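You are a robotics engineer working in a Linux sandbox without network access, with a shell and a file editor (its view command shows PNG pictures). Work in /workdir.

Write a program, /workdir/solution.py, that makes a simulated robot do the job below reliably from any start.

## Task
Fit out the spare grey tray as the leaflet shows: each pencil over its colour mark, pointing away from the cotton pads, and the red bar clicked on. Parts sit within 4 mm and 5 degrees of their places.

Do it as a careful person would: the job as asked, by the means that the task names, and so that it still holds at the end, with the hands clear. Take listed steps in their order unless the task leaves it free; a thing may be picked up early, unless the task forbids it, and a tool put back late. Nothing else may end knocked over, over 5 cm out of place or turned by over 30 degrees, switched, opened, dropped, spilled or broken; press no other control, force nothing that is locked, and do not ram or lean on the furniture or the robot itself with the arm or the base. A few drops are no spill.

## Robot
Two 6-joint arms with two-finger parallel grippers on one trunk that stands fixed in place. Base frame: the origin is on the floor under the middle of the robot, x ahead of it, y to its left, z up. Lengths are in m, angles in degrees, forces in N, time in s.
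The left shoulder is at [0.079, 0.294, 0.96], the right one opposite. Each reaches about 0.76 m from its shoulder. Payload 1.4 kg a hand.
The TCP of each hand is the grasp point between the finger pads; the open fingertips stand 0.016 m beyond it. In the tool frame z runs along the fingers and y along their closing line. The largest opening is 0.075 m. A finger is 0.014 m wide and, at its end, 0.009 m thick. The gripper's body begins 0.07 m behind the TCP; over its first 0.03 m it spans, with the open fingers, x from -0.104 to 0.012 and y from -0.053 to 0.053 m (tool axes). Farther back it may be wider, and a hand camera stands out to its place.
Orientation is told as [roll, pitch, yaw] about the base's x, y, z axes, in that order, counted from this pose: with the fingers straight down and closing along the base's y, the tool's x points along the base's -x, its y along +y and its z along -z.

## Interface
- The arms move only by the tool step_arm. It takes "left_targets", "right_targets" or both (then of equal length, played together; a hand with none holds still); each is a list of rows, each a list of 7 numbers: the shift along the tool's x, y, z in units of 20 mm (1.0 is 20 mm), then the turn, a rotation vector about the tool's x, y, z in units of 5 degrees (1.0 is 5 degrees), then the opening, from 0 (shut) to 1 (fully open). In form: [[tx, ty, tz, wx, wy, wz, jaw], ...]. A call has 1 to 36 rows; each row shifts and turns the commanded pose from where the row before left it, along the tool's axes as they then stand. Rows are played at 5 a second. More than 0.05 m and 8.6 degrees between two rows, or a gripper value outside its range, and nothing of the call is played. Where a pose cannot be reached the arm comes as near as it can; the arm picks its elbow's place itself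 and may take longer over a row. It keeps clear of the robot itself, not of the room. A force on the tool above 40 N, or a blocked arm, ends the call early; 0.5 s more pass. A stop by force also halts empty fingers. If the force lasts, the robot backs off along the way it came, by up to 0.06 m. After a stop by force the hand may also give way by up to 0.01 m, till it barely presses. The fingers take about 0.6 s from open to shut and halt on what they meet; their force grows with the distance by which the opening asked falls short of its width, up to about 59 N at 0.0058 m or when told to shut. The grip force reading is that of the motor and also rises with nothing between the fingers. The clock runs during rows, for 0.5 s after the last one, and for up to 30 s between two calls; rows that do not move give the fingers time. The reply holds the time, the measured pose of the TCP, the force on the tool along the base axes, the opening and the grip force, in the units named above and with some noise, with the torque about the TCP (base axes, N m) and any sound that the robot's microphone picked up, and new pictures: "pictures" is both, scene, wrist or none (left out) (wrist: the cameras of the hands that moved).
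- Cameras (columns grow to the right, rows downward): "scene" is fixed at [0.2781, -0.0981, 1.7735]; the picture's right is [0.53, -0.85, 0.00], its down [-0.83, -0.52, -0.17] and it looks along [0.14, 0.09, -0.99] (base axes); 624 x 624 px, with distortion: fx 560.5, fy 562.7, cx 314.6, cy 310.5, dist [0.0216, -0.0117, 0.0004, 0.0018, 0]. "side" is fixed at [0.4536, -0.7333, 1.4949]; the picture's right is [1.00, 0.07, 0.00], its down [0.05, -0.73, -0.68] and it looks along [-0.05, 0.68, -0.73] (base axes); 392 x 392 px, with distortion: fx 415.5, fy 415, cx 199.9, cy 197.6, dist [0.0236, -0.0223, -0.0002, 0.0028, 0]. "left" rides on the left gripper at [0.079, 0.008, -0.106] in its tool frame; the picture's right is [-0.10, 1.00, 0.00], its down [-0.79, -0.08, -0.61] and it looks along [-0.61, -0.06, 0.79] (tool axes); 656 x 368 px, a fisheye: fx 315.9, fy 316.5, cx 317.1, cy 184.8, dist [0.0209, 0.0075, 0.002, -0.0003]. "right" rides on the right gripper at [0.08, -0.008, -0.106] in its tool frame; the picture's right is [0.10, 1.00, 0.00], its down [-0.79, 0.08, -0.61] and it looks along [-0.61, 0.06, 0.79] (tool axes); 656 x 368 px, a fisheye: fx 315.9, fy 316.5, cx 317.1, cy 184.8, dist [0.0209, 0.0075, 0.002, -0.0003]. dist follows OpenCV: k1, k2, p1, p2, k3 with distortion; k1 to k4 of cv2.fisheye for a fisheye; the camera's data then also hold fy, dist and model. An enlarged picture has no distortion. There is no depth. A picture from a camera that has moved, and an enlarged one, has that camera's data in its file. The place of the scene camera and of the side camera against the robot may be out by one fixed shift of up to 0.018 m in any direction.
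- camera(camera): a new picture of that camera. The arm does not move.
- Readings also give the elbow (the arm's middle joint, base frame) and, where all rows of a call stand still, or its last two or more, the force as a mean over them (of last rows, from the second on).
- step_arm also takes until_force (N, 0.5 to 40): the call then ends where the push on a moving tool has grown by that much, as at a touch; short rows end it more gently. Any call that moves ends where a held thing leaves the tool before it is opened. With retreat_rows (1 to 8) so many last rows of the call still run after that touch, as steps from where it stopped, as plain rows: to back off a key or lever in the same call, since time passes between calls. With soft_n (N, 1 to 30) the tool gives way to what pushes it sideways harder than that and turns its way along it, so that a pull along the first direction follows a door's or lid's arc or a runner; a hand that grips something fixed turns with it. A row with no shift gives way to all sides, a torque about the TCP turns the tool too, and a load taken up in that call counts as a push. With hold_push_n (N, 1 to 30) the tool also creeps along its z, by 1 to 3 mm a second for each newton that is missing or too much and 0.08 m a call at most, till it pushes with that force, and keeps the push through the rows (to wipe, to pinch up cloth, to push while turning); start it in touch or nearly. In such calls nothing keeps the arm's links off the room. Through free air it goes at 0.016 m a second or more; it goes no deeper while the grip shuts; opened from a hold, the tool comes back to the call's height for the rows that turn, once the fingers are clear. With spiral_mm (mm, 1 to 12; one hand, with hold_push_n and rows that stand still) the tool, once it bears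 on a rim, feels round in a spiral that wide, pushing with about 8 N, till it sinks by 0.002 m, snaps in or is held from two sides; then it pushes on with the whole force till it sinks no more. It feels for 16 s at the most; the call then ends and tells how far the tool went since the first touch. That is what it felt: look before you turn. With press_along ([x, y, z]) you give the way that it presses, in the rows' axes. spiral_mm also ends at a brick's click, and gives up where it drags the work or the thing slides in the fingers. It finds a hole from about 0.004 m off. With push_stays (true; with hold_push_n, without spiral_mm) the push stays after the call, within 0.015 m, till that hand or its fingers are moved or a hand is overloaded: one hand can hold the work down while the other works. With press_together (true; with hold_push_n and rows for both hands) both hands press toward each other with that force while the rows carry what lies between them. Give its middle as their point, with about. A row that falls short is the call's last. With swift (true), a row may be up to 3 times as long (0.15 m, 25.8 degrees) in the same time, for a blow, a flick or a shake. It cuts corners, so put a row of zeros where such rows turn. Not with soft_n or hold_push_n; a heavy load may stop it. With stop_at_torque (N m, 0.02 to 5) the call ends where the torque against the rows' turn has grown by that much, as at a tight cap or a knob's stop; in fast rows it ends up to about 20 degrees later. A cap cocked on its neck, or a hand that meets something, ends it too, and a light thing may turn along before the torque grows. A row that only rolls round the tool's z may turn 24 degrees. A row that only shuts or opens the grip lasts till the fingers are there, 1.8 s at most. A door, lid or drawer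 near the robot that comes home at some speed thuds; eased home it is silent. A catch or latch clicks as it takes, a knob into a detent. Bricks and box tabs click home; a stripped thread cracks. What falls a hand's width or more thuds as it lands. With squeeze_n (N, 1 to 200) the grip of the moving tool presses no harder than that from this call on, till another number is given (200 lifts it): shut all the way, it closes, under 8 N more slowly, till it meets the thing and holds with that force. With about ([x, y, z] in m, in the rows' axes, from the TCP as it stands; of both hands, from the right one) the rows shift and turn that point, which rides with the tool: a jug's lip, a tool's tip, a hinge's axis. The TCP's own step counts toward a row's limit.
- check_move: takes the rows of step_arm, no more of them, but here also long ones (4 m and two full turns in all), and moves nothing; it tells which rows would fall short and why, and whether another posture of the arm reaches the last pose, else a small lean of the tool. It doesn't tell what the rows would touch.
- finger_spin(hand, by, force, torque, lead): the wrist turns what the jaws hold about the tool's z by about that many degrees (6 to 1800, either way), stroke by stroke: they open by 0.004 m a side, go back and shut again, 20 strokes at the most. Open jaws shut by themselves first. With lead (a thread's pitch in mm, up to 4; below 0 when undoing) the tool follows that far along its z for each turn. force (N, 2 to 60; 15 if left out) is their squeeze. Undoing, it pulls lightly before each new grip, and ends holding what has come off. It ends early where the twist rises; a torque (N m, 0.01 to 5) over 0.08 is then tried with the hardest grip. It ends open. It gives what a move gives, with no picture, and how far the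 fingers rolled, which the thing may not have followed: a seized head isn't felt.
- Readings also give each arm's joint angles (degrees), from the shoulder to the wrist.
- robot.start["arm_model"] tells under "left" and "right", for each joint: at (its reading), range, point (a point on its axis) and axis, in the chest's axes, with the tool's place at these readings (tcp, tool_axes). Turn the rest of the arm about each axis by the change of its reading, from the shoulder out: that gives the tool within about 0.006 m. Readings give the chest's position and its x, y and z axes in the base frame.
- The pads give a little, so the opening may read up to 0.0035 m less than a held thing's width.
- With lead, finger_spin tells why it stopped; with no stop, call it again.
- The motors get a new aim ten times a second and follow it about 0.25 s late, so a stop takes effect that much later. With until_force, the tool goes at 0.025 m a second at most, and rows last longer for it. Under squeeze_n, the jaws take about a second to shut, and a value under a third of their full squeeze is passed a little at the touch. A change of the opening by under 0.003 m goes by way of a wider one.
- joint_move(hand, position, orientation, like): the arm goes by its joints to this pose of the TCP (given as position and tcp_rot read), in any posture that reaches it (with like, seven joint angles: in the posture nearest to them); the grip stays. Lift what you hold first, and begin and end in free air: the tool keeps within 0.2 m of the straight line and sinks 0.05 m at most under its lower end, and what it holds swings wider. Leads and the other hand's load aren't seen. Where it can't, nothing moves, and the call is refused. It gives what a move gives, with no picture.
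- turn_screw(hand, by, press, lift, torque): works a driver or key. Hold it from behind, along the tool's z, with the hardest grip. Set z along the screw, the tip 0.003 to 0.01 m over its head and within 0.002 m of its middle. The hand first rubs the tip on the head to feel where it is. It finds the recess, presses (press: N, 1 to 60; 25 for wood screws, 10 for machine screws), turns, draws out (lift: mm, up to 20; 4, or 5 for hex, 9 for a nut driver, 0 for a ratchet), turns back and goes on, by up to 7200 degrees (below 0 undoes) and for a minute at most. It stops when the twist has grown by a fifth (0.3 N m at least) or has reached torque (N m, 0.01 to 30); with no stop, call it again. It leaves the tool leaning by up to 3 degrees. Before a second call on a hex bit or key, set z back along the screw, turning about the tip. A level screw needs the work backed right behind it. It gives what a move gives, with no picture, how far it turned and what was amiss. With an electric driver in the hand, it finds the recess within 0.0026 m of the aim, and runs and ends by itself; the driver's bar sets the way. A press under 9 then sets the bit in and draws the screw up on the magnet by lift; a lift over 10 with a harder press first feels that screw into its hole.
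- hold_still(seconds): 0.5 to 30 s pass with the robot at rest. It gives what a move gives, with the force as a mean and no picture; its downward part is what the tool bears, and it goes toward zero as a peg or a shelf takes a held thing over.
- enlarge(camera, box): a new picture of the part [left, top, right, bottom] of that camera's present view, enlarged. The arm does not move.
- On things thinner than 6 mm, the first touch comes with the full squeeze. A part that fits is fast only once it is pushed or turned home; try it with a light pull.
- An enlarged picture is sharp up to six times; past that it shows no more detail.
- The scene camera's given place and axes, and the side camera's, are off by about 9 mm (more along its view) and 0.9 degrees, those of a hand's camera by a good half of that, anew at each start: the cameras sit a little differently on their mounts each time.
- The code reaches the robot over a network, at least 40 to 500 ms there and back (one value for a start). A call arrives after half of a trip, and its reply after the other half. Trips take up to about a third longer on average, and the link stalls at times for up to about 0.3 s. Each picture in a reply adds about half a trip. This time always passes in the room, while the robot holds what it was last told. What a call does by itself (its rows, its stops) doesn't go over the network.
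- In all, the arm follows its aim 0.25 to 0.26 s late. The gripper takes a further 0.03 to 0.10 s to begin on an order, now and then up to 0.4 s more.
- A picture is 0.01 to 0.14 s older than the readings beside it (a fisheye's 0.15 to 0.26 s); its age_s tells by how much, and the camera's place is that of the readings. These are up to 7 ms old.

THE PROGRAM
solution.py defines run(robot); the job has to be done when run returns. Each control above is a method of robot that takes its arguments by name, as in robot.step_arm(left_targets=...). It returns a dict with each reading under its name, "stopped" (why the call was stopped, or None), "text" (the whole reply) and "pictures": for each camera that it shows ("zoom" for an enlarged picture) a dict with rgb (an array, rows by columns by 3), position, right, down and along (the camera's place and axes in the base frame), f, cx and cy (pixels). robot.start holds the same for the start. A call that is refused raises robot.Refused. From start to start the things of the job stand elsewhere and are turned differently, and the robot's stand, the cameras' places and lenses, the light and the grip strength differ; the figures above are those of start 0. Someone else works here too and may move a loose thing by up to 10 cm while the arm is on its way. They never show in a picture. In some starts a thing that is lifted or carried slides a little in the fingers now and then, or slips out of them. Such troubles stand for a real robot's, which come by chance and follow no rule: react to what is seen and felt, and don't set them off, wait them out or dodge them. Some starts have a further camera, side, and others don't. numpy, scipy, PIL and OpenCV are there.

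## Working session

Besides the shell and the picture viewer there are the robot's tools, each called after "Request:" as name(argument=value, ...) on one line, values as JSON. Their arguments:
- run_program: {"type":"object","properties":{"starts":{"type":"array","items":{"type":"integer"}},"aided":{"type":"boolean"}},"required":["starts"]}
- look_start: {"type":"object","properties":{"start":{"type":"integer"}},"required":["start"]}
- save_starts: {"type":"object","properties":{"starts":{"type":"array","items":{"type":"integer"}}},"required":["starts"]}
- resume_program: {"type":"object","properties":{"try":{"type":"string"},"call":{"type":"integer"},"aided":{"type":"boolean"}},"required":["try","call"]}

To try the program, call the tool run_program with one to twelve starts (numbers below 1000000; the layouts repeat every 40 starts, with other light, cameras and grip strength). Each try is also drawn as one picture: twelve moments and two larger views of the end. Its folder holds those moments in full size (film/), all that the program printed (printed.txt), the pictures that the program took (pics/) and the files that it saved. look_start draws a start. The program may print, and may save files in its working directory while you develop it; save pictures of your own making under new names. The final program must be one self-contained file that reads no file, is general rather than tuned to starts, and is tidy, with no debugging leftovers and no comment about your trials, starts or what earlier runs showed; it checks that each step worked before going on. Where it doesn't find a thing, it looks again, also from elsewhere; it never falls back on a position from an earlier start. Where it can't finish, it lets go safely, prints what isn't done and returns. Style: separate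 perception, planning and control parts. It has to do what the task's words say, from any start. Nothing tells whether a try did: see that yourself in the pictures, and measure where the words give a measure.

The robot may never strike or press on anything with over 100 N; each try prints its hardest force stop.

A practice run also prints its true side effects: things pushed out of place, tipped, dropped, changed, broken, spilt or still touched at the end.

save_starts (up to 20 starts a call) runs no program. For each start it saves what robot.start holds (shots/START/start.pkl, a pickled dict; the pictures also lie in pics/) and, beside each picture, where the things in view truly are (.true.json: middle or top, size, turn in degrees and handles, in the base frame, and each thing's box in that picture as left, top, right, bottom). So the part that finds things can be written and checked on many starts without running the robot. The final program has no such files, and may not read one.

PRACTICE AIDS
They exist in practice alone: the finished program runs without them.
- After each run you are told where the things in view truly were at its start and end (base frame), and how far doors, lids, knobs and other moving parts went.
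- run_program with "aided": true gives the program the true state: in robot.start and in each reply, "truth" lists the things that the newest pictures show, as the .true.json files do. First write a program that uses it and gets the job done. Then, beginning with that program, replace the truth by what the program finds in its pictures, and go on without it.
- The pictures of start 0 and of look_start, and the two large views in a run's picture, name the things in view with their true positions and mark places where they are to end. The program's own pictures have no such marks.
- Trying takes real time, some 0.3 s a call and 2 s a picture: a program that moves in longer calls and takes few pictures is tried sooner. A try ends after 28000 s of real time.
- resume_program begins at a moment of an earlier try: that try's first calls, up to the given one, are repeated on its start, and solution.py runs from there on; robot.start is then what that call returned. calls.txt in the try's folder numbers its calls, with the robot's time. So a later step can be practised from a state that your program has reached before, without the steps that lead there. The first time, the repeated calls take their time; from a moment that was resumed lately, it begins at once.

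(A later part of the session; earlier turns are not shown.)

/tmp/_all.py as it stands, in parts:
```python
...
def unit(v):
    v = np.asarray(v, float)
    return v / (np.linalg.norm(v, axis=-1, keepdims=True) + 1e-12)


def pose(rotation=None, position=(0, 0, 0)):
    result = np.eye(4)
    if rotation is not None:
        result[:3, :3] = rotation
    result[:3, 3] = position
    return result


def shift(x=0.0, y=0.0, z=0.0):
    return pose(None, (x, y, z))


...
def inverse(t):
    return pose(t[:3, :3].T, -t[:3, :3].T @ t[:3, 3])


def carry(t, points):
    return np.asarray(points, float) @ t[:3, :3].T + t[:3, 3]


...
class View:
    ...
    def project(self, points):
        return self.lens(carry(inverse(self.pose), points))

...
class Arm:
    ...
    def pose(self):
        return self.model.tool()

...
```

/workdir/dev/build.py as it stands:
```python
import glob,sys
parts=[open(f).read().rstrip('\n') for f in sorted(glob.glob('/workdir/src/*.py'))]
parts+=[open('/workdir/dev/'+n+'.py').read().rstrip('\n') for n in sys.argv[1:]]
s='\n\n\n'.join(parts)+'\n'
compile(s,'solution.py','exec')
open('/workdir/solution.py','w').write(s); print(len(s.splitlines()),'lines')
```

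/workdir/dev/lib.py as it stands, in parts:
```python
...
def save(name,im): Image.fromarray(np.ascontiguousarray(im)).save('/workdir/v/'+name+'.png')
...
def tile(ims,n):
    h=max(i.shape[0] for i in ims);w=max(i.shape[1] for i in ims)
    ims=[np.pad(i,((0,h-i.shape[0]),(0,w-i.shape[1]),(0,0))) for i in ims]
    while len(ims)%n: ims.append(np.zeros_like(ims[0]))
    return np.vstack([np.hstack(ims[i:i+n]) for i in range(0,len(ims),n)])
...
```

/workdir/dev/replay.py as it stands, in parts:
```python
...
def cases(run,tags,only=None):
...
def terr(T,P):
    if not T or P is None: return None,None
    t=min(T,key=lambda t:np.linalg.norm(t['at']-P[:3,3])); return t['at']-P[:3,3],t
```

```bash
cd /workdir && cat src/45_plan.py; cat dev/dbg.py dev/err.py dev/sum.sh
```

```text
# ======================================================================
# Planning: grasps, ways to let go, and routes
#
# Each choice has a cost: nothing for an upright hand with room to spare, infinity if it cannot be.
# ======================================================================

Grasp = namedtuple("Grasp", "hand hold width cost face")
Pick = namedtuple("Pick", "cost grasp tool opening")
Put = namedtuple("Put", "cost place opening final")
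Handover = namedtuple("Handover", "cost place grasp")
Touch = namedtuple("Touch", "cost hand tool")
CHEST = chest_solids()
HOVER, DIP = 38.0, 7.0


def cheapest(options, refine, tries=14):
    """The best refined option, where `refine` can only add to an option's cost; None if none holds."""
    best = None
    for option in sorted(options, key=lambda o: o[0]):
        if option[0] >= (best.cost if best else np.inf) or tries == 0:
            break
        refined = refine(*option)
        if refined and refined.cost < np.inf:
            tries -= 1
            best = refined if best is None or refined.cost < best.cost else best
    return best


def margins(model, tool):
    """How far an arm stays from its joints' limits, its hand from the chest, and its elbow from straight."""
    based = model.in_base(tool)
    joints = model.kinematics.solve(based) - model.state[2]
    slack = model.kinematics.slack(joints)
    near_chest = slack >= 0 and based[0, 3] < 380
    return slack, clearance(CHEST, carry(based, hand_points(30)[1])).min() if near_chest else np.inf, joints[2]


def effort(model, tool, rise=HOVER):
    """The cost for an arm to hold its tool at a pose and straight above it."""
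    worst = np.full(3, np.inf)
    for height in {rise, 0.0}:
        worst = np.minimum(worst, margins(model, shift(z=height) @ tool))
        if worst[0] < 2.5 or worst[1] < 14:
            return np.inf
    return ((np.maximum([10, 32, 58] - worst, 0) / [5, 14, 16]) ** 2).sum()


def crowding(obstacles, tool, opening):
    """The cost of a hand's nearness to things."""
    fingers, body = hand_points(math.ceil(opening))
    room = np.r_[clearance(obstacles, carry(tool, fingers)), (clearance(obstacles, carry(tool, body)) - 5) / 3]
    return np.inf if room.min() < 0.3 else (np.maximum(1 - np.sort(room)[:12] / 3, 0) ** 2).mean() * 3


def pointing(spot, yaw, lean, distance):
    """The pose of a tool that points at a spot from a distance, leaning away from its camera's side."""
    return shift(*spot) @ turn(Z_AXIS, yaw) @ turn(Y_AXIS, -lean) @ DOWN @ shift(z=-distance)


def vantage(model, spot, yaws, distance):
    """A pose from which a hand's camera sees a spot, looking along one of `yaws` as nearly as it can."""
    options = [((swing / 30) ** 2 + ((lean - 10) / 20) ** 2 + (more / 40) ** 2,
                pointing(spot, yaw + swing, lean, distance + more))
               for yaw in yaws for swing in (0, -25, 25, -55, 55, -90, 90)
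               for lean in (-15, 0, 10, 25, 40) for more in (0, 50, 110)]
    best = cheapest(options, lambda cost, tool: Put(cost + effort(model, tool, 0.0), tool, None, False))
    return best and best.place


def backed_off(tool, distance):
    """A tool's pose, drawn back upward in the plane between its fingers."""
    return shift(*distance * unit(Z_AXIS - tool[2, 1] * tool[:3, 1])) @ tool


def outlook(model, tool):
    """The pose from which a hand has its last look at what it is to grip at a pose."""
    drawn_back = backed_off(tool, 22) @ shift(z=-24)
    return drawn_back if effort(model, drawn_back, 0.0) < np.inf else backed_off(tool, HOVER)


def dipped(part, place, hold, inset, height, tilt):
    """The tool's pose that tilts a wall over its place, with the nearer end's corner lowest.

    That corner is `inset` from where it is to end, and at `height`.
    """
    end = 1.0 if carry(hold, (0, 0, FINGERTIP))[0] > 0 else -1.0
    corner = (end * part.half[0], 0, -part.half[2])
    return place @ shift(-end * inset, 0, height - FLOOR_Z) @ pivot(corner, Y_AXIS, end * tilt) @ hold


def route(model, target, points, obstacles):
    """True poses that take a hand, whose shape with its load is `points`, clear of things to a pose."""
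    def raised(t, height):
        return shift(z=max(0.0, height - carry(t, points)[:, 2].min())) @ t

    start, ways = model.tool(), []
    for height in (-100, 45, 80, 120, 170, 230):
        top, end = raised(start, height), raised(target, height)
        first, last = model.joints_for(top), model.joints_for(end)
        count = int(max(np.abs(last - first).max() / 6.5, gap(top, end)[0] / 32, gap(top, end)[1] / 7)) + 1
        crossing = [raised(model.tool_at(q), height) for q in np.linspace(first, last, count + 1)[1:]]
        rising, sinking = between(start, top, 25, 7), between(end, target, 25, 7)
        room = min(clearance(obstacles, carry(t, points)).min() for t in [top] + crossing)
        slack, chest, _ = np.min([margins(model, t) for t in rising + crossing + sinking], 0)
        ways.append((min(room - 9 - min(count, 6), chest - 12, slack * 5), rising + crossing + sinking))
        if ways[-1][0] > 0:
            break
    return max(ways, key=lambda way: way[0])[1]


class Planner:
    """Ways to bring one part to its place: straight, by way of a free spot, or from hand to hand."""

    LEANS = (-30, -20, -10, 0, 10, 20, 28, 36, 46)
    STOPOVER, HANDOVER = 5.0, 8.0

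    def __init__(self, world, models, part):
        self.world, self.models, self.part = world, models, part
        self.obstacles = world.obstacles(part)

    def grasps(self, face):
        """Grasps by either hand that come down the z of `face` and close along its y."""
        part, points = self.part, carry(inverse(face), self.part.points)
        half = points[:, 0].max()
        for offset in PITCH * np.arange(-4, 5):
            if abs(offset) > half - 10:
                continue
            slab = points[np.abs(points[:, 0] - offset) < 6.9]
            top = slab[:, 2].max()
            across = slab[slab[:, 2] > top - part.bite, 1]
            for end, lean in itertools.product((0, 180), self.LEANS):
                tip = (offset, (across.min() + across.max()) / 2, top - part.bite + 4 * abs(math.sin(math.radians(lean))))
                hold = face @ pointing(tip, end, lean, FINGERTIP)
                x, _, z = carry(inverse(hold) @ face, (half if end else -half, 0, 0))
                unseen = min(max(11 - heading((z + 106, 79 - x)), 0) / 4, 1.7) ** 2
                cost = (lean / 20) ** 2 + 2.5 * (offset / half) ** 2 + unseen
                yield from (Grasp(hand, hold, np.ptp(across), cost, face) for hand in self.models)

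    def rolled(self, grasp, degrees):
        """The turn, in the part's frame, that swings a hand sideways round what it grips."""
        centre = np.zeros(3) if self.part.kind == "pencil" else carry(grasp.hold, (0, 0, FINGERTIP - 4))
        return pivot(centre, grasp.face[:3, 0], degrees)

    def reachable_picks(self):
        """Grasps that an arm reaches where the part lies, each with a cost and the hand's roll."""
        part = self.part
        face = max((turn(X_AXIS, a) for a in (0, 90, 180, 270)), key=lambda f: (part.pose @ f)[2, 2])
        ease = 25 if part.kind == "pencil" else 14
        in_tray = np.all(np.abs(part.pose[:2, 3]) < TRAY_HALF)
        faces = [face, face @ turn(Z_AXIS, 90)] if 2 * part.half[0] < FULL_OPENING - 10 else [face]
        for grasp in itertools.chain(*map(self.grasps, faces)):
            for size in (0, 12, 21, 30) if part.kind == "block" else (0, 12, 21, 30, 38):
                efforts = {roll: effort(self.models[grasp.hand], part.pose @ self.rolled(grasp, roll) @ grasp.hold)
                           for roll in {size, -size}}
                yield from ((grasp.cost + cost + (roll / ease) ** 2, grasp, roll)
                            for roll, cost in efforts.items() if cost < np.inf)
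                if min(efforts.values()) < 0.3 and not in_tray:
                    break

    def roomy_pick(self, cost, grasp, roll):
        """A pick with its depth and its opening fitted to what lies around."""
        part, picks = self.part, []
        itself = placed(part.solids, part.pose)
        span = grasp.width + 8 * abs(math.sin(math.radians(roll))) * (part.kind != "pencil")
        most = part.bite - (5.6 if part.kind == "pencil" else 4.3) + 3 * abs(grasp.hold[:3, 2] @ grasp.face[:3, 0])
        for rise in np.linspace(0, most, int(most / 1.3) + 2):
            lifted = grasp._replace(hold=shift(*rise * grasp.face[:3, 2]) @ grasp.hold, cost=grasp.cost + 2.5 * rise / part.bite)
            tool = part.pose @ self.rolled(grasp, roll) @ lifted.hold
            shut = crowding(self.obstacles, tool, grasp.width)
            for spare, tight in ((16, 0.0), (10, 0.6), (6, 2.0)) if shut < np.inf else ():
                opening = min(span + spare, FULL_OPENING)
                crowded = max(shut, crowding(self.obstacles + itself, tool, opening))
                picks.append(Pick(cost + lifted.cost - grasp.cost + tight + crowded, lifted, tool, opening))
                if crowded < shut + 0.3:
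                    break
            if picks and shut < 0.4 and picks[-1].cost < np.inf:
                break
        return min(picks, key=lambda p: p.cost, default=None)

    def seats(self, grasp):
        """Poses at or just over the part's place in which a grasp may let go of it, with their costs."""
        part, model = self.part, self.models[grasp.hand]
        pencil = part.kind == "pencil"
        for twin, roll in itertools.product(part.twins, (0, 14, -14, 26, -26) if pencil else (0,)):
            seat = part.goal @ twin @ turn(X_AXIS, roll)
            if (seat @ grasp.hold)[2, 2] < -0.65 and abs(grasp.hold[0, 1]) < 0.5:
                cost = effort(model, seat @ grasp.hold) + (roll / 25) ** 2
                if part.kind == "wall" and cost < np.inf:
                    cost = max(cost, effort(model, dipped(part, seat, grasp.hold, 3, RIM_Z, DIP), 0.0))
                if cost < np.inf:
                    yield cost, seat

    def ending(self, grasp):
        """How a grasp best lets go of the part at its place; None if it cannot."""
        pencil = self.part.kind == "pencil"
        opening = grasp.width + (4.0 if pencil else 7.0)
        offsets = list(itertools.product((0, 2, -2), (0, 2.5, 5, 8, 11, 15)) if pencil
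                       else itertools.product((0,), (0, 1.5, 3, 5)))
        options = [(cost + 0.4 * abs(aside) + 0.15 * lift, shift(aside, 0, lift) @ seat)
                   for cost, seat in self.seats(grasp) for aside, lift in offsets]
        return cheapest(options, lambda cost, place: Put(
            cost + crowding(self.obstacles, place @ grasp.hold, opening), place, opening, True), 5)

    def finishers(self):
        """Good grasps for the last leg, of each hand and from each end, with the cost of that leg."""
        groups = {}
        for grasp in self.grasps(np.eye(4)):
            cost = grasp.cost + min((cost for cost, _ in self.seats(grasp)), default=np.inf)
            key = grasp.hand, grasp.hold[0, 0] > 0, np.sign(round(carry(grasp.hold, (0, 0, FINGERTIP))[0] / 40))
            groups.setdefault(key, []).append((cost, grasp))
        best = [option for options in groups.values() for option in sorted(options, key=lambda o: o[0])[:2]]
        endings = [(grasp, self.ending(grasp)) for cost, grasp in best if cost < np.inf]
        return [grasp._replace(cost=grasp.cost + ending.cost) for grasp, ending in endings if ending]

    def free_spots(self):
        """Level poses on the board, with their costs, at which there is room for the part."""
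        part, cell = self.part, 4.0
        taken = np.ones((int(np.ptp(BOARD_X) / cell) + 2, int(np.ptp(BOARD_Y) / cell) + 2), np.uint8)
        taken[1:-1, 1:-1] = 0
        corner = np.array([BOARD_X[0], BOARD_Y[0]]) - cell / 2
        for solid in self.world.solids(part):
            if solid.corners[:, 2].max() > 1:
                cv2.fillConvexPoly(taken, cv2.convexHull(np.int32((solid.corners[:, :2] - corner) / cell + 0.5)[:, ::-1].copy()), 1)
        room = ndimage.distance_transform_edt(1 - taken) * cell
        outline = np.array(list(itertools.product(np.linspace(-1, 1, 13), (-1, 1), (0,)))) * part.half
        spots = []
        for x, y, yaw in itertools.product(range(*BOARD_X, 25), range(*BOARD_Y, 25), range(0, 360, 30)):
            spot = shift(x, y) @ turn(Z_AXIS, yaw)
            least = ndimage.map_coordinates(room, ((carry(spot, outline)[:, :2] - corner) / cell).T, order=0).min()
            if least > 10:
                spots.append(((max(30 - least, 0) / 15) ** 2, spot))
        return spots[::len(spots) // 400 + 1]

    def laid_out(self, face):
        """The part's poses on the free spots when the z of `face` points up, with their costs."""
        lie = shift(z=-carry(inverse(face), self.part.points)[:, 2].min()) @ inverse(face)
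        return [(cost, spot @ lie) for cost, spot in self.free_spots]

    def stopovers(self):
        """Free spots from which some finisher reaches the part, with the cost of all that follows."""
        last_legs = sorted(self.finishers, key=lambda grasp: grasp.cost)
        options = []
        for cost, spot in self.laid_out(np.eye(4)):
            best = np.inf
            for grasp in last_legs:
                if grasp.cost < best:
                    best = min(best, grasp.cost + effort(self.models[grasp.hand], spot @ grasp.hold))
            options.append((self.STOPOVER + cost + best, spot))
        return options

    def set_down(self, grasp, options):
        """The best of some spots for a grasp to leave the part on; None if it reaches none."""
        def refine(cost, spot):
            tool, opening = spot @ grasp.hold, grasp.width + 8
            cost += effort(self.models[grasp.hand], tool) if tool[2, 2] < -0.65 else np.inf
            if cost < np.inf:
                lifted = shift(z=max(0.0, 1.0 - carry(tool, hand_points(math.ceil(opening))[0])[:, 2].min()))
                return Put(cost + crowding(self.obstacles, lifted @ tool, opening), lifted @ spot, opening, False)
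            return None
        return cheapest(options, refine, 6)

    def aside(self, grasp):
        """Where a grasp lays the part down when it cannot go on: on a free spot, else right below."""
        face = min((turn(X_AXIS, a) for a in (0, 90, 180, 270)), key=lambda f: f[:3, 2] @ grasp.hold[:3, 2])
        here = self.models[grasp.hand].tool() @ inverse(grasp.hold)
        options = [(cost + gap(here, spot)[0] / 200, spot) for cost, spot in self.laid_out(face)]
        return self.set_down(grasp, options) or Put(0.0, self.world.resting(self.part, levelled(here)), grasp.width + 8, False)

    def meeting(self, cost, giver, taker):
        """Where two hands best meet to pass the part between their grasps; None if they cannot."""
        fingers, body = hand_points(math.ceil(taker.width + 24))
        others = placed(sum(hand_solids(giver.width + 12), []), giver.hold)
        room = min(clearance(others, carry(taker.hold, points)).min() - margin
                   for points, margin in ((fingers, 7), (body, 9)))
        if room < 0:
            return None
        down = giver.hold[:3, 2] + taker.hold[:3, 2]
        roll = math.degrees(math.atan2(-down[1], -down[2]) if np.hypot(*down[1:]) > 0.3 else math.pi / 2)
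        options = []
        for yaw, more in itertools.product(range(0, 360, 20), (0, -20, 20, 180)):
            rotation = turn(Z_AXIS, yaw) @ turn(X_AXIS, roll + more)
            ways = [(self.models[g.hand].in_base(rotation @ g.hold)[1:3, 2] * (1 if g.hand == "right" else -1, -1))
                    for g in (giver, taker)]
            if np.all(np.array(ways) > (0.3, -0.15)):
                options += [(cost + (max(8 - room, 0) / 8) ** 2 + (wrap(more, 180) / 30) ** 2 + abs(y) / 200,
                             shift(*carry(self.models[giver.hand].base, (x, y, BOARD_HEIGHT + 95))) @ rotation)
                            for x, y in itertools.product((350, 410), (0, -90, 90))]

        def refine(cost, place):
            tools = [(self.models[g.hand], place @ g.hold @ shift(z=back)) for g in (giver, taker) for back in (0, -45)]
            for model, tool in tools:
                cost += effort(model, tool, 0.0) / 2 if cost < np.inf else 0
            if cost < np.inf:
                cost += sum(crowding(self.obstacles, tool, FULL_OPENING) for _, tool in tools)
            return Handover(cost, place, taker)
        return cheapest(options, refine, 4)

    def onward(self, grasp, keep=None):
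        """What best follows once a grasp holds the part: a Put or a Handover; None if nothing can.

        The free spot of `keep`, to which the hand is already on its way, is kept if it will do.
        """
        part = self.part
        if isinstance(keep, Put) and not keep.final:
            return self.set_down(grasp, [(0.0, keep.place)]) or self.onward(grasp)
        ways = [self.ending(grasp)]
        if ways[0] is None or (ways[0].cost > self.STOPOVER and keep is None):
            if abs(grasp.hold[1, 2]) < 0.7 and any((twin @ grasp.hold)[2, 2] < -0.65 for twin in part.twins):
                ways.append(self.set_down(grasp, self.stopovers))
            else:
                options = [(self.HANDOVER + taker.cost, grasp, taker._replace(hold=twin @ taker.hold))
                           for taker in self.finishers for twin in part.twins if taker.hand != grasp.hand]
                ways.append(cheapest(options, self.meeting, 3))
        return min((way for way in ways if way), key=lambda way: way.cost, default=None)

    def touch(self):
        """How a hand sets its fingertips on the middle of the part's top; None if none can."""
        top = carry(self.part.pose, (0, 0, self.part.half[2]))
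        options = [((lean / 20) ** 2, hand, pointing(top, heading(self.part.pose[:3, 0]) + end, lean, FINGERTIP))
                   for hand in self.models for end in (0, 180) for lean in self.LEANS]
        return cheapest(options, lambda cost, hand, tool: Touch(cost + effort(self.models[hand], tool), hand, tool))

    def plan(self, keep=None):
        """The pick that begins the best whole way; None if there is none.

        A pick like `keep`, for which the hand is already on its way, is preferred.
        """
        def bonus(grasp):
            same = keep and keep.hand == grasp.hand and max(gap(keep.hold, grasp.hold)) < 9
            return 0.0 if same or keep is None else 2.0

        def refine(_, cost, grasp, roll):
            pick = self.roomy_pick(cost, grasp, roll)
            onward = pick and pick.cost < np.inf and self.onward(pick.grasp)
            return pick._replace(cost=pick.cost + onward.cost) if onward else None

        options, detour = [], self.STOPOVER if self.part.pose[2, 2] > 0.7 else self.HANDOVER
        for cost, grasp, roll in self.reachable_picks():
            rest = min((cost for cost, _ in self.seats(grasp)), default=np.inf)
            options.append((cost + bonus(grasp) + min(rest, detour), cost + bonus(grasp), grasp, roll))
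        return cheapest(options, refine, 8)
import pickle,time,traceback
np.set_printoptions(precision=1,suppress=True,linewidth=170)
T0=time.time(); REC=[]; SIGHTS=[]; STATE={'n':0,'t':0,'truth':None,'origin':None,'sight':None,'tag':''}
def pr(*a): print('[%d %.0f]'%(STATE['n'],STATE['t']),*a,file=open('out.txt','a'))
def f1(v): return '('+' '.join('%.1f'%x for x in v)+')'
class Spy:
    def __init__(s,r):
        s.r=r; s.start=r.start; s.Refused=r.Refused; REC.append(('start',{},s.strip(r.start)))
        for t in s.things(r.start):
            if t['name']=='tray divider': STATE['origin']=np.array(t['centre'])*1000-[175,120,13]
    @staticmethod
    def things(x):
        t=x.get('truth') or []
        return t.get('things',[]) if isinstance(t,dict) else t
    @staticmethod
    def strip(x):
        x=dict(x); x['pictures']={k:{a:b for a,b in v.items() if a!='rgb'} for k,v in x.get('pictures',{}).items()}; return x
    def __getattr__(s,n):
        def f(**k):
            x=getattr(s.r,n)(**k); STATE['n']+=1; STATE['t']=x.get('time_s',STATE['t']); REC.append((n,k,s.strip(x)))
            if x.get('pictures'): STATE['truth']=s.things(x)
            if x.get('stopped'): pr('STOPPED',x['stopped'])
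            extra=[q for q in x if not q.startswith(('left_','right_','chest')) and q not in('stopped','text','time_s','pictures','truth','taken') and 'times;' not in q and 'joints allow' not in q]
            if extra: pr('EXTRA',[(q,x[q]) for q in extra])
            if 'hold_push_n' in k: pr('TEXT',x['text'].replace('\n',' | ')[:900])
            return x
        return f
NAMES={'red':'carmine','orange':'tangerine','yellow':'lemon','green':'leaf','turquoise':'turquoise','blue':'cobalt','purple':'plum','pink':'blush','divider':'divider','rest':'rest','pads':'cotton','green eraser':'green block','pink eraser':'pink block','bar':'clip bar'}
def true_off(part,P):
    if STATE['origin'] is None: return ''
    c=[(np.array(t['centre'])*1000-STATE['origin']-P[:3,3],t) for t in STATE['truth'] or [] if NAMES[part.material] in t['name'] and 'centre' in t]
    if not c: return ''
    e,t=min(c,key=lambda q:np.linalg.norm(q[0]))
    return 'TRUE-est '+f1(e)+' tilt %d h%d'%(t['tilt'],round(1000*(t['foot_top_z'][1]-t['foot_top_z'][0])))
def overlay(view,fits,name):
    im=np.clip((view.rgb/255.)**.75*255,0,255).astype(np.uint8); im=cv2.resize(im,None,fx=1.5,fy=1.5,interpolation=cv2.INTER_CUBIC)
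    for f,P,c in fits:
        k=0
        for o in getattr(f,'outlines',[]):
            m=f.matched[k:k+len(o.points)];k+=len(o.points)
            for p,ok in zip(view.project(carry(P,o.points)),m):
                q=((p+.5)*1.5-.5)*16; cv2.circle(im,(int(q[0]),int(q[1])),16,c if ok else (255,0,255),-1,cv2.LINE_AA,4)
    cv2.putText(im,name,(5,18),0,.6,(255,255,255),1); cv2.imwrite('o%03d.jpg'%STATE['n'],im[...,::-1],[1,85])
def wrapm(cls,name,after=None,before=None):
    f=getattr(cls,name); static=isinstance(cls.__dict__[name],staticmethod)
    def g(*a,**k):
        b=before(*a,**k) if before else None
        r=f(*a,**k)
        if after: after(r,b,*a,**k)
        return r
    setattr(cls,name,staticmethod(g) if static else g)
def err(a,b): return np.r_[(a-b)[:3,3],np.degrees(vector_of(a@inverse(b)))]
def gdesc(g):
    h=g.hold; tip=carry(h,(0,0,16)); return '%s tip%s z%s w%.1f'%(g.hand[0],f1(tip),f1(h[:3,2]*10),g.width)
_sight=sight
def sight(view,part,guesses,*a,**k):
    s=_sight(view,part,guesses,*a,**k); STATE.setdefault('sights',[]).append((s,guesses[0][0])); return s
_Fix=CameraFix
class CameraFix(_Fix):
    def __init__(s,*a,**k): _Fix.__init__(s,*a,**k); STATE.setdefault('fixes',[]).append(s)
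def snap(L,v,tag,part,**more):
    w=L.world
    SIGHTS.append(dict(tag=tag,n=v.n,pose=v.pose,tool=v.tool,opening=v.opening,hand=v.side,part=w.parts.index(part),parts=[(p.pose,p.seated,p.fitted) for p in w.parts],**more)); STATE['sights']=[]
def b_look(L,arm,*a): STATE['fixes']=[]; return arm.pose
def a_look(v,b,L,arm,*a,**k):
    fix=v.fix=max(STATE['fixes'],key=lambda f:f.share); v.n=STATE['n']; v.tool=arm.pose; v.opening=arm.opening; v.side=arm.hand
    pr(' look',arm.hand[0],'%.2f'%fix.share,fix.count,'' if v.fixed else 'UNFIXED',f1(carry(inverse(fix.fit.pose),arm.pose[:3,3])-arm.pose[:3,3]),'open %.1f'%arm.opening)
    overlay(v,[(fix.fit,np.eye(4),(0,255,255))],'look')
def a_sight(tag,getpart):
    def f(r,b,L,v,*a,**k):
        part=getpart(*a); ok=r is not None and r is not False
        if not STATE['sights']: return pr(' ',tag,part.name,'nothing FAILED')
        s,g=STATE['sights'][-1] if ok else STATE['sights'][0]
        pr(' ',tag,part.name,'sh %.2f n %d g %.2f'%(s.share,s.count,s.mean_gain),'d',f1(step_of(inverse(g)@s.pose)),'' if ok else 'FAILED','WIDE' if len(STATE['sights'])>1 else '',true_off(part,s.pose))
        overlay(v,[(v.fix.fit,np.eye(4),(0,255,255)),(s.fit,s.fit.pose,(0,255,0))],tag+' '+part.name)
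    return f
wrapm(Lookout,'look',a_look,b_look)
wrapm(Lookout,'track',a_sight('track',lambda p:p),lambda L,v,p:snap(L,v,'track',p))
wrapm(Lookout,'in_hand',a_sight('in_hand',lambda A:A.part),lambda L,v,A:snap(L,v,'in_hand',A.part,hold=A.grasp.hold))
wrapm(Lookout,'offered',a_sight('offered',lambda A,w:A.part),lambda L,v,A,w:snap(L,v,'offered',A.part,hold=A.grasp.hold,where=w,gopen=A.opening))
wrapm(Lookout,'in_place',a_sight('in_place',lambda p:p),lambda L,v,p:snap(L,v,'in_place',p))
wrapm(Lookout,'locate',lambda r,b,L,s,parts:[pr('  located',p.name,None if p.pose is None else f1(step_of(p.pose)),p.seated) for p in parts if not p.seated or len(parts)<5])
wrapm(Lookout,'survey',lambda r,b,L,c:pr('survey',c,r is not None and f1(step_of(L.board))))
wrapm(Planner,'plan',lambda r,b,*a:pr('  plan',*(('%.1f'%r.cost,gdesc(r.grasp),'open %.0f'%r.opening,'roll %.0f'%step_of(inverse(a[0].part.pose)@r.tool@inverse(r.grasp.hold))[3]) if r else [None])))
wrapm(Arm,'creep',lambda r,b,A,*t:pr('   creep',f1(err(A.pose,t[-1])),'F',f1(A.reply[A.hand+'_wrist_force'])))
wrapm(Arm,'press',lambda r,b,A,f:pr('   press',f,f1(err(A.pose,b)),f1(step_of(A.part_pose)),repr(A.heard)),lambda A,f:A.pose)
wrapm(Arm,'set_jaw',lambda r,b,A,o,**k:o<75 and pr('   jaw %.1f -> %.1f'%(o,A.opening),A.reply[A.hand+'_grip_force']))
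wrapm(Fitter,'fit',None,lambda J,p:pr('=====',p.name,'r%.0f'%(time.time()-T0)))
wrapm(Fitter,'lower',None,lambda A,t:pr('  lower',f1(step_of(inverse(A.part.goal)@t))))
wrapm(Fitter,'hand_over',None,lambda J,A,m:pr('  HANDOVER',f1(step_of(m.place)),gdesc(m.grasp)))
wrapm(Fitter,'slide_home',None,lambda J,p:pr('  SLIDE %.1f'%p.slide(p.pose)))
wrapm(Fitter,'free_hands',None,lambda J:pr('  free_hands'))
wrapm(Scout,'review',None,lambda J:pr('===== review'))
wrapm(Scout,'calibrate',lambda r,b,J,h:pr('mount',f1(step_of(inverse(J.crew.models[h].lens)@J.crew.models[h].mount)),'off',f1(J.crew.models[h].state[2])))
_print=print
_run=run
def run(robot):
    globals()['print']=lambda *a,**k:_print(*a,**k) if k else pr('PRINT',*a)
    try: _run(Spy(robot))
    except Exception: pr('CRASH',traceback.format_exc())
    pr('END r%.0f'%(time.time()-T0)); pickle.dump(REC,open('rec.pkl','wb')); pickle.dump(SIGHTS,open('sights.pkl','wb'))
# deliberate placing errors, to exercise the corrections
_lower=Fitter.lower; DONE=set()
def lower(arm,place):
    p=arm.part; k=int(abs(STATE['origin'][0]*7+STATE['origin'][1])) if STATE['origin'] is not None else 0
    if p.name not in DONE and gap(place,p.goal)[0]<20:
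        DONE.add(p.name); d=None
        if p.material in ('blue','red'): d=(0,4.5 if (k+len(p.name))%2 else -4.0)
        if p.kind=='bar': d=[(3.5,0),(0,2.5),(-2,0),(0,-1.5),(2,1),(0,3.5)][k%6]
        if d: pr('  ERR',d); place=shift(*d)@place
    _lower(arm,place)
Fitter.lower=staticmethod(lower)
#!/bin/bash
# sum.sh run : short report per start
for d in runs/$1_start*; do echo "## $d $(grep -c . $d/out.txt) $(tail -1 $d/out.txt)"; grep -E "PRINT|CRASH|STOPPED|HANDOVER|SLIDE|ERR|EXTRA|Error" $d/out.txt | cut -c1-${2:-130} | head -${3:-14}; done
```

```bash
cd /workdir && ls runs | tail -12; for s in 1 3 9; do echo "#### $s"; awk '/===== red pencil/,/===== cotton/' runs/020_start$s/out.txt | cut -c1-170 | tail -22; done; cat dev/ov.py dev/replay.py dev/r4.py
```

```text
019_start2
019_start3
019_start5
019_start6
020_start1
020_start10
020_start2
020_start3
020_start5
020_start7
020_start8
020_start9
#### 1
[279 593] ===== red pencil r772
[279 593]   plan 3.4 l tip(-31.0 0.0 -3.1) z(1.7 0.0 -9.8) w7.1 open 23 roll 0
[281 602]  look l 0.96 465  (0.0 0.3 1.7) open 75.0
[281 602]   track red pencil sh 0.97 n 70 g 0.63 d (1.1 -0.9 -0.0 0.0 -0.0 -0.0)   TRUE-est (0.6 1.6 1.1) tilt 1 h8
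[281 602]   plan 3.3 l tip(-31.0 0.0 -3.1) z(1.7 0.0 -9.8) w7.1 open 23 roll -0
[282 609]    jaw 23.1 -> 23.1 0.1
[284 612]    creep (1.0 -0.4 0.5 0.1 -0.1 -0.1) F (-1.8 -1.0 2.0)
[285 614]    jaw 0.0 -> 5.9 26.5
[286 615]    creep (1.8 -0.6 0.4 0.0 -0.0 -0.1) F (-0.1 -0.4 -1.5)
[289 621]  look l 0.91 722  (-0.5 -0.7 -0.1) open 5.9
[289 621]   in_hand red pencil sh 1.00 n 35 g 0.54 d (-0.9 -0.0 -0.3 -0.0 -0.2 0.1)   TRUE-est (0.9 1.9 1.8) tilt 0 h8
[289 621]   ERR (0, 4.5)
[289 621]   lower (-4.5 0.0 15.0 0.0 0.0 0.0)
[291 625]    creep (-1.2 1.1 -2.5 0.5 0.4 0.0) F (-0.8 0.0 1.1)
[292 626]    creep (-0.3 -0.5 -2.5 0.1 0.1 -0.0) F (-0.5 0.5 -1.3)
[293 626]    creep (-1.2 0.2 -1.6 0.2 0.2 -0.0) F (0.3 -0.1 -0.3)
[294 628]    jaw 11.1 -> 11.1 0.1
[295 630]    creep (2.0 -2.8 2.4 -0.3 -0.2 -0.0) F (1.2 -1.3 -1.2)
[298 633]  look l 0.92 701  (0.4 -0.2 0.1) open 74.8
[298 633]   in_place red pencil sh 0.97 n 62 g 0.63 d (-0.3 0.0 -0.1 0.0 0.0 -0.1)   TRUE-est (0.2 6.7 0.4) tilt 11 h8
[298 633] ===== cotton pads r816
#### 3
[254 593]   track red pencil sh 0.99 n 76 g 0.61 d (1.1 -0.9 -0.0 0.0 -0.0 0.1)   TRUE-est (-0.3 1.8 1.1) tilt 1 h8
[254 593]   plan 2.9 l tip(-31.0 0.0 -3.8) z(0.0 0.0 -10.0) w7.1 open 23 roll 0
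[255 600]    jaw 23.1 -> 24.9 0.0
[257 603]    creep (-1.7 0.9 -1.3 -0.1 0.1 0.2) F (0.9 -0.2 0.4)
[258 604]    creep (-2.4 0.3 -0.5 0.0 0.4 0.3) F (-0.7 0.5 -0.5)
[259 605]    creep (0.0 0.1 -0.0 0.1 -0.1 0.2) F (0.2 -1.0 -0.3)
[260 607]    jaw 0.0 -> 5.6 25.6
[261 608]    creep (0.8 -0.0 1.1 0.0 -0.4 -0.0) F (1.2 0.6 -1.5)
[264 614]  look l 0.91 688  (0.0 -1.6 0.3) open 5.8
[264 614]   in_hand red pencil sh 1.00 n 43 g 0.56 d (-0.6 0.0 -0.1 -0.0 0.0 -0.1)   TRUE-est (-0.4 2.1 1.6) tilt 17 h10
[264 614]   ERR (0, 4.5)
[264 614]   lower (-4.5 0.0 15.0 -14.0 0.0 0.0)
[266 618]    creep (-1.6 0.7 -3.0 0.1 0.4 -0.2) F (0.5 -0.2 -0.1)
[267 618]    creep (0.5 0.7 -0.1 0.1 -0.0 0.2) F (1.4 -3.0 -1.6)
[268 620]    creep (0.3 0.6 -2.0 0.3 0.1 0.1) F (-1.0 0.0 0.8)
[269 621]    creep (-0.5 1.7 -1.8 0.3 0.2 0.0) F (0.7 -0.8 -0.9)
[270 622]    creep (0.4 0.5 -0.3 0.1 -0.0 0.0) F (-0.3 -0.4 -1.4)
[271 624]    jaw 11.1 -> 11.1 0.1
[272 625]    creep (0.5 -0.6 -1.3 -0.1 0.0 -0.3) F (-0.2 -0.5 -0.2)
[275 629]  look l 0.91 692  (0.4 0.2 0.4) open 74.7
[275 629]   in_place red pencil sh 0.95 n 62 g 0.64 d (-0.2 -0.1 -0.0 -0.0 0.0 -0.2)   TRUE-est (-0.7 6.8 0.3) tilt 13 h8
[275 629] ===== cotton pads r794
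#### 9
[309 698] ===== red pencil r886
[309 698]   plan 2.9 l tip(-31.0 0.0 -3.8) z(0.0 0.0 -10.0) w7.1 open 23 roll 0
[311 706]  look l 0.91 411  (1.1 -1.8 1.5) open 74.5
[311 706]   track red pencil sh 1.00 n 71 g 0.61 d (0.0 -1.4 -0.0 0.0 -0.0 0.1)   TRUE-est (-1.0 0.4 1.1) tilt 8 h8
[311 706]   plan 2.9 l tip(-31.0 0.0 -3.8) z(0.0 0.0 -10.0) w7.1 open 23 roll 0
[312 713]    jaw 23.1 -> 22.7 0.0
[314 716]    creep (0.3 0.5 0.6 -0.0 0.1 0.0) F (-0.1 0.3 0.2)
[315 719]    jaw 0.0 -> 5.9 25.4
[316 720]    creep (2.9 0.4 0.5 0.0 -0.0 0.0) F (-0.9 0.3 -0.7)
[319 726]  look l 0.89 682  (1.4 -1.5 0.1) open 5.9
[319 726]   in_hand red pencil sh 0.97 n 31 g 0.45 d (1.2 -0.1 0.1 -0.0 0.1 -0.0)   TRUE-est (-2.8 2.8 0.5) tilt 10 h9
[319 726]   ERR (0, 4.5)
[319 726]   lower (-4.5 0.0 15.0 0.0 0.0 0.0)
[321 730]    creep (-1.3 1.1 -0.7 0.3 0.1 0.1) F (-1.0 1.9 -0.3)
[322 732]    creep (-0.6 1.0 -0.1 0.1 0.1 -0.1) F (0.2 0.3 0.4)
[323 733]    jaw 11.1 -> 11.1 0.2
[324 734]    creep (-0.6 0.6 -0.4 0.2 0.1 0.0) F (0.2 0.5 -0.9)
[327 738]  look l 0.88 675  (0.6 0.8 -0.2) open 75.1
[327 738]   in_place red pencil sh 0.92 n 59 g 0.59 d (-0.0 -1.2 -0.0 0.0 0.0 1.1)   TRUE-est (-1.5 9.0 6.3) tilt 9 h25
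[327 738] ===== cotton pads r938
import sys,cv2,numpy as np
# ov.py cols scale run:n[:x0,y0,x1,y1] ...
n=int(sys.argv[1]); sc=float(sys.argv[2]); ims=[]
for a in sys.argv[3:]:
    p=a.split(':'); im=cv2.imread('/workdir/runs/%s/o%03d.jpg'%(p[0].replace('s','_start'),int(p[1])))
    if len(p)>2: x0,y0,x1,y1=map(int,p[2].split(',')); im=im[y0:y1,x0:x1]
    im=cv2.resize(im,None,fx=sc,fy=sc,interpolation=cv2.INTER_AREA if sc<1 else cv2.INTER_CUBIC); cv2.putText(im,':'.join(p[:2]),(3,im.shape[0]-5),0,.5,(0,255,255),1); ims.append(im)
h=max(i.shape[0] for i in ims);w=max(i.shape[1] for i in ims)
ims=[np.pad(i,((0,h-i.shape[0]),(0,w-i.shape[1]),(0,0))) for i in ims]
while len(ims)%n: ims.append(np.zeros_like(ims[0]))
cv2.imwrite('/workdir/v/a.png',np.vstack([np.hstack(ims[i:i+n]) for i in range(0,len(ims),n)]))
exec(open('/workdir/dev/rlib.py').read())
import types
TN={'red':'carmine','orange':'tangerine','yellow':'lemon','green':'leaf','turquoise':'turquoise','blue':'cobalt','purple':'plum','pink':'blush','divider':'divider','rest':'rest','pads':'cotton','green eraser':'green block','pink eraser':'pink block','bar':'clip bar'}
def f1(v): return '('+' '.join('%.1f'%x for x in v)+')'
def cases(run,tags,only=None):
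    run=run.replace('s','_start'); R=load(run); S=pickle.load(open(f'/workdir/runs/{run}/sights.pkl','rb'))
    o=[np.array(t['centre'])*1000-[175,120,13] for t in R[0][2].get('truth',[]) if t['name']=='tray divider']
    for s in S:
        if s['tag'] not in tags or (only and s['n'] not in only): continue
        W=World()
        for p,(a,b,c) in zip(W.parts,s['parts']): p.pose,p.seated,p.fitted=a,b,c
        x=R[s['n']][2]; v=View(pic(x['pictures'][s['hand']])); v.pose=s['pose']; v.hand=placed(hand_mask(s['opening']),s['tool'])
        L=Lookout.__new__(Lookout); L.world=W; part=W.parts[s['part']]
        T=[dict(t,at=np.array(t['centre'])*1000-o[0]) for t in x.get('truth',[]) if TN[part.material] in t['name']]
        arm=types.SimpleNamespace(part=part,pose=s['tool'],opening=s['opening'],grasp=Grasp(s['hand'],s.get('hold'),0,0,None))
        yield s,v,L,part,arm,T
def terr(T,P):
    if not T or P is None: return None,None
    t=min(T,key=lambda t:np.linalg.norm(t['at']-P[:3,3])); return t['at']-P[:3,3],t
exec(open('/workdir/dev/replay.py').read())
ims=[]
for a in sys.argv[1:]:
    run,ns=a.split(':'); ns=list(map(int,ns.split(',')))
    for s,v,L,part,arm,T in cases(run,['in_hand'],ns):
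        P0=arm.pose@inverse(arm.grasp.hold); e0,t=terr(T,P0); P=P0@shift((P0[:3,:3].T@e0)[0])
        end=1 if carry(inverse(P),v.pose[:3,3])[0]>0 else -1
        top=part.points[np.abs(part.points[:,0])>part.half[0]-8][:,2].max() if part.kind!='pencil' else 0
        c=v.project(carry(P,(end*part.half[0],0,top)))
        x0,y0=int(c[0])-30,max(int(c[1])-45,-45)
        im=np.pad(v.rgb,((100,100),(100,100),(0,0)))[y0+100:y0+210,x0+100:x0+160]
        im=cv2.resize(np.clip((im/255.)**.75*255,0,255).astype(np.uint8),None,fx=3,fy=3,interpolation=cv2.INTER_CUBIC)
        q=((c-[x0,y0]+.5)*3).astype(int); cv2.line(im,(0,q[1]),(40,q[1]),(0,255,255),1)
        cv2.putText(im,'%s:%d'%(run[3:],s['n']),(2,322),0,.45,(255,255,0),1); ims.append(im)
save('a',tile(ims,9))
```

```bash
cd /workdir && python dev/ov.py 2 0.9 020s1:298 020s3:275 020s9:327 020s9:319
```

```text
(no output)
```

View /workdir/v/a.png

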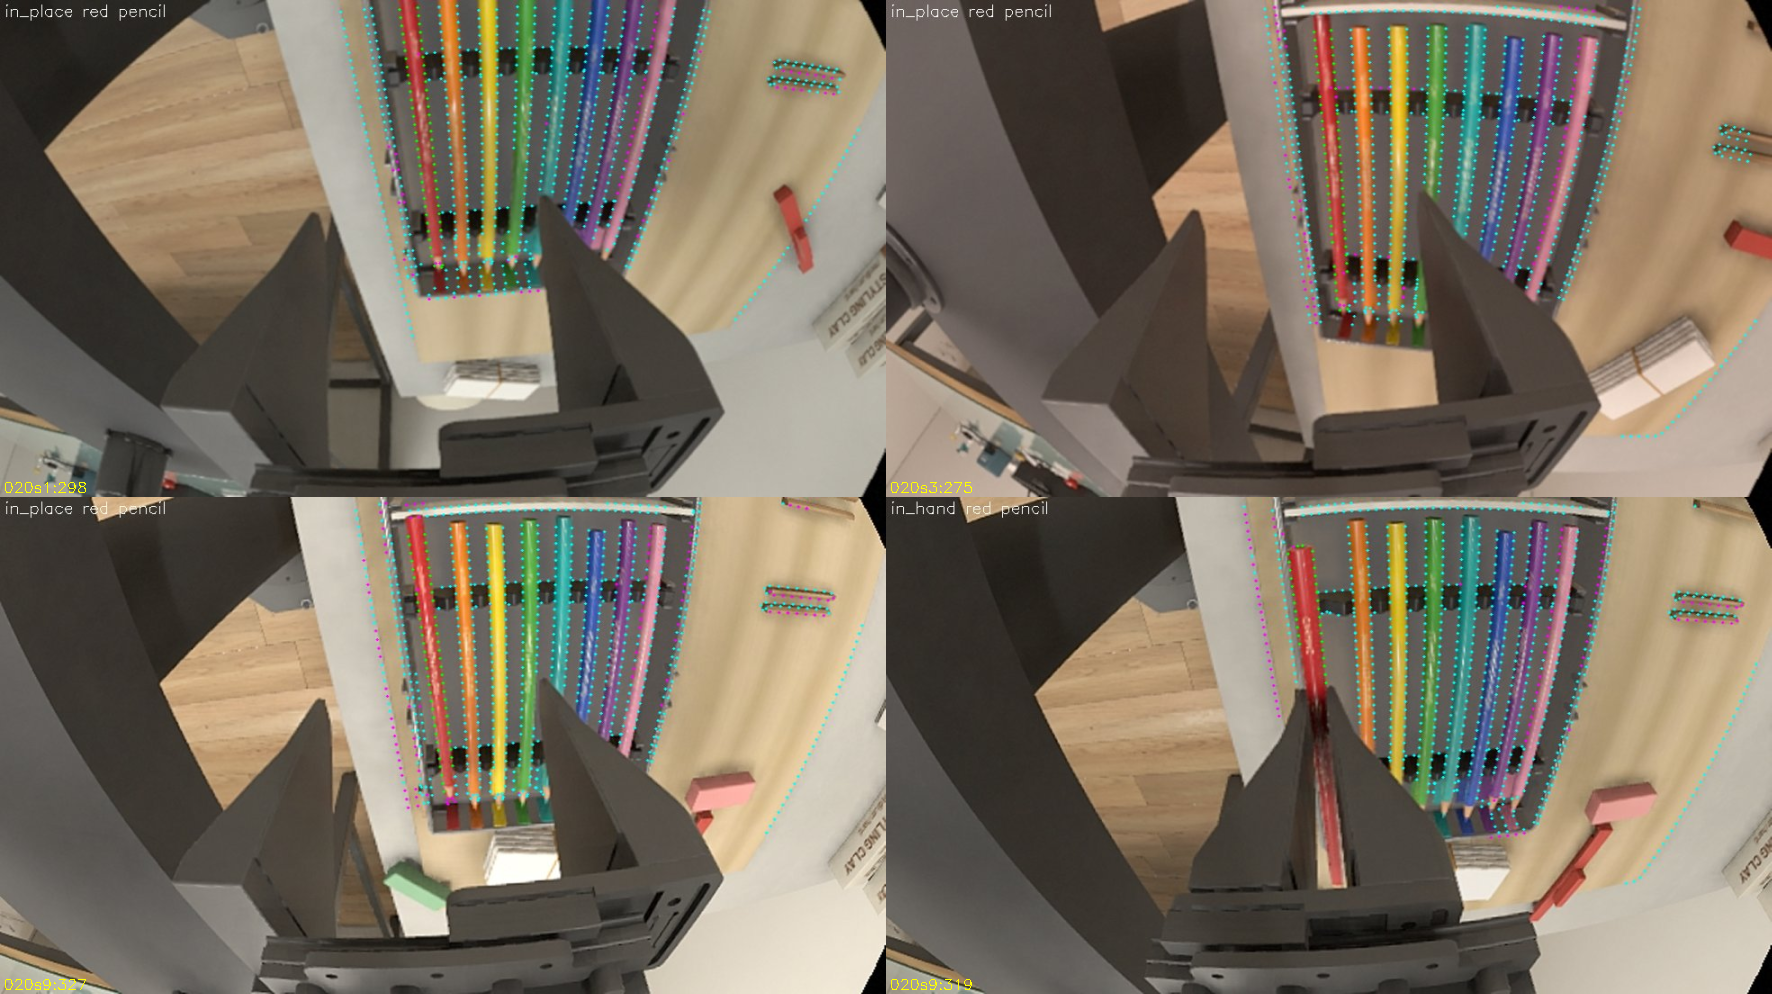

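```bash
cd /workdir && cat dev/rlib.py | head -40; cat > dev/r6.py <<'EOF'
exec(open('/workdir/dev/replay.py').read())
# unwrapped strips along pencils at their true slide
ims=[]
for run in sys.argv[2:]:
    for s,v,L,part,arm,T in cases(run,[sys.argv[1]]):
        if part.kind!='pencil' or not T: continue
        P={'in_place':lambda:part.goal,'track':lambda:part.pose,'in_hand':lambda:arm.pose@inverse(arm.grasp.hold)}[s['tag']]()
        if P is None: continue
        e0,t=terr(T,P)
        if s['tag']=='in_hand': P=P@shift((P[:3,:3].T@e0)[0])
        else: P=shift(*(e0*[1,1,0]))@P if s['tag']=='track' else P@shift((P[:3,:3].T@e0)[0])
        u=np.arange(-105,105,.25); w=np.arange(-7,7,.25)
        eye=carry(inverse(P),v.pose[:3,3]); side=unit(np.cross([1,0,0],eye))
        g=u[None,:,None]*np.array([1,0,0.])+w[:,None,None]*side
        px=v.project(carry(P,g)); im=cv2.remap(v.rgb,np.float32(px[...,0]),np.float32(px[...,1]),cv2.INTER_CUBIC)
        im=np.clip((im/255.)**.75*255,0,255).astype(np.uint8)
        for x in(-87.5,69,81,87.3): k=int((x+105)*4); im[:8,k]=(0,255,255); im[-8:,k]=(0,255,255)
        cv2.putText(im,'%s:%d eye %.0f %.0f'%(run[3:],s['n'],eye[0],np.hypot(*eye[1:])),(300,12),0,.4,(255,255,255),1)
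        ims.append(im)
save('a',tile(ims[:32],2))
EOF
python dev/build.py dbg; python dev/r6.py in_place 020s3 020s9 020s1
```

```text
exec(open('/workdir/dev/lib.py').read())
def load(run):
    """recorded calls with their pictures"""
    d=f'/workdir/runs/{run}'; R=pickle.load(open(d+'/rec.pkl','rb'))
    files={}
    for f in sorted(glob.glob(d+'/pics/*.png')): files.setdefault(f.split('_')[-1][:-4],[]).append(f)
    for n,k,x in R:
        for c,p in x['pictures'].items():
            p['file']=files[c].pop(0) if files.get(c) else None
    return R
def pic(p): return dict(p,rgb=np.array(Image.open(p['file']).convert('RGB')))
def lags(R):
    st=R[0][2]; K={h:Kinematics(st,h) for h in('left','right')}; cmd={h:tool_reading(st,h) for h in K}; last=dict(cmd); out=[]
    for i,(n,k,x) in enumerate(R[1:],1):
        if n=='joint_move': h=k['hand']; cmd[h]=last[h]; out.append((i,h,None,None,None))
        if n=='step_arm':
            for h in K:
                if h+'_targets' in k:
                    P=[K[h].solve(cmd[h])]
                    for r in k[h+'_targets']:
                        cmd[h]=cmd[h]@nudge(np.r_[np.array(r[:3])*20,np.array(r[3:6])*5]); P.append(K[h].solve(cmd[h]))
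                    out.append((i,h,np.array(P),K[h].solve(last[h]),K[h].solve(tool_reading(x,h))))
        if 'left_position' in x: last={h:tool_reading(x,h) for h in K}
    return K,out
2374 lines
```

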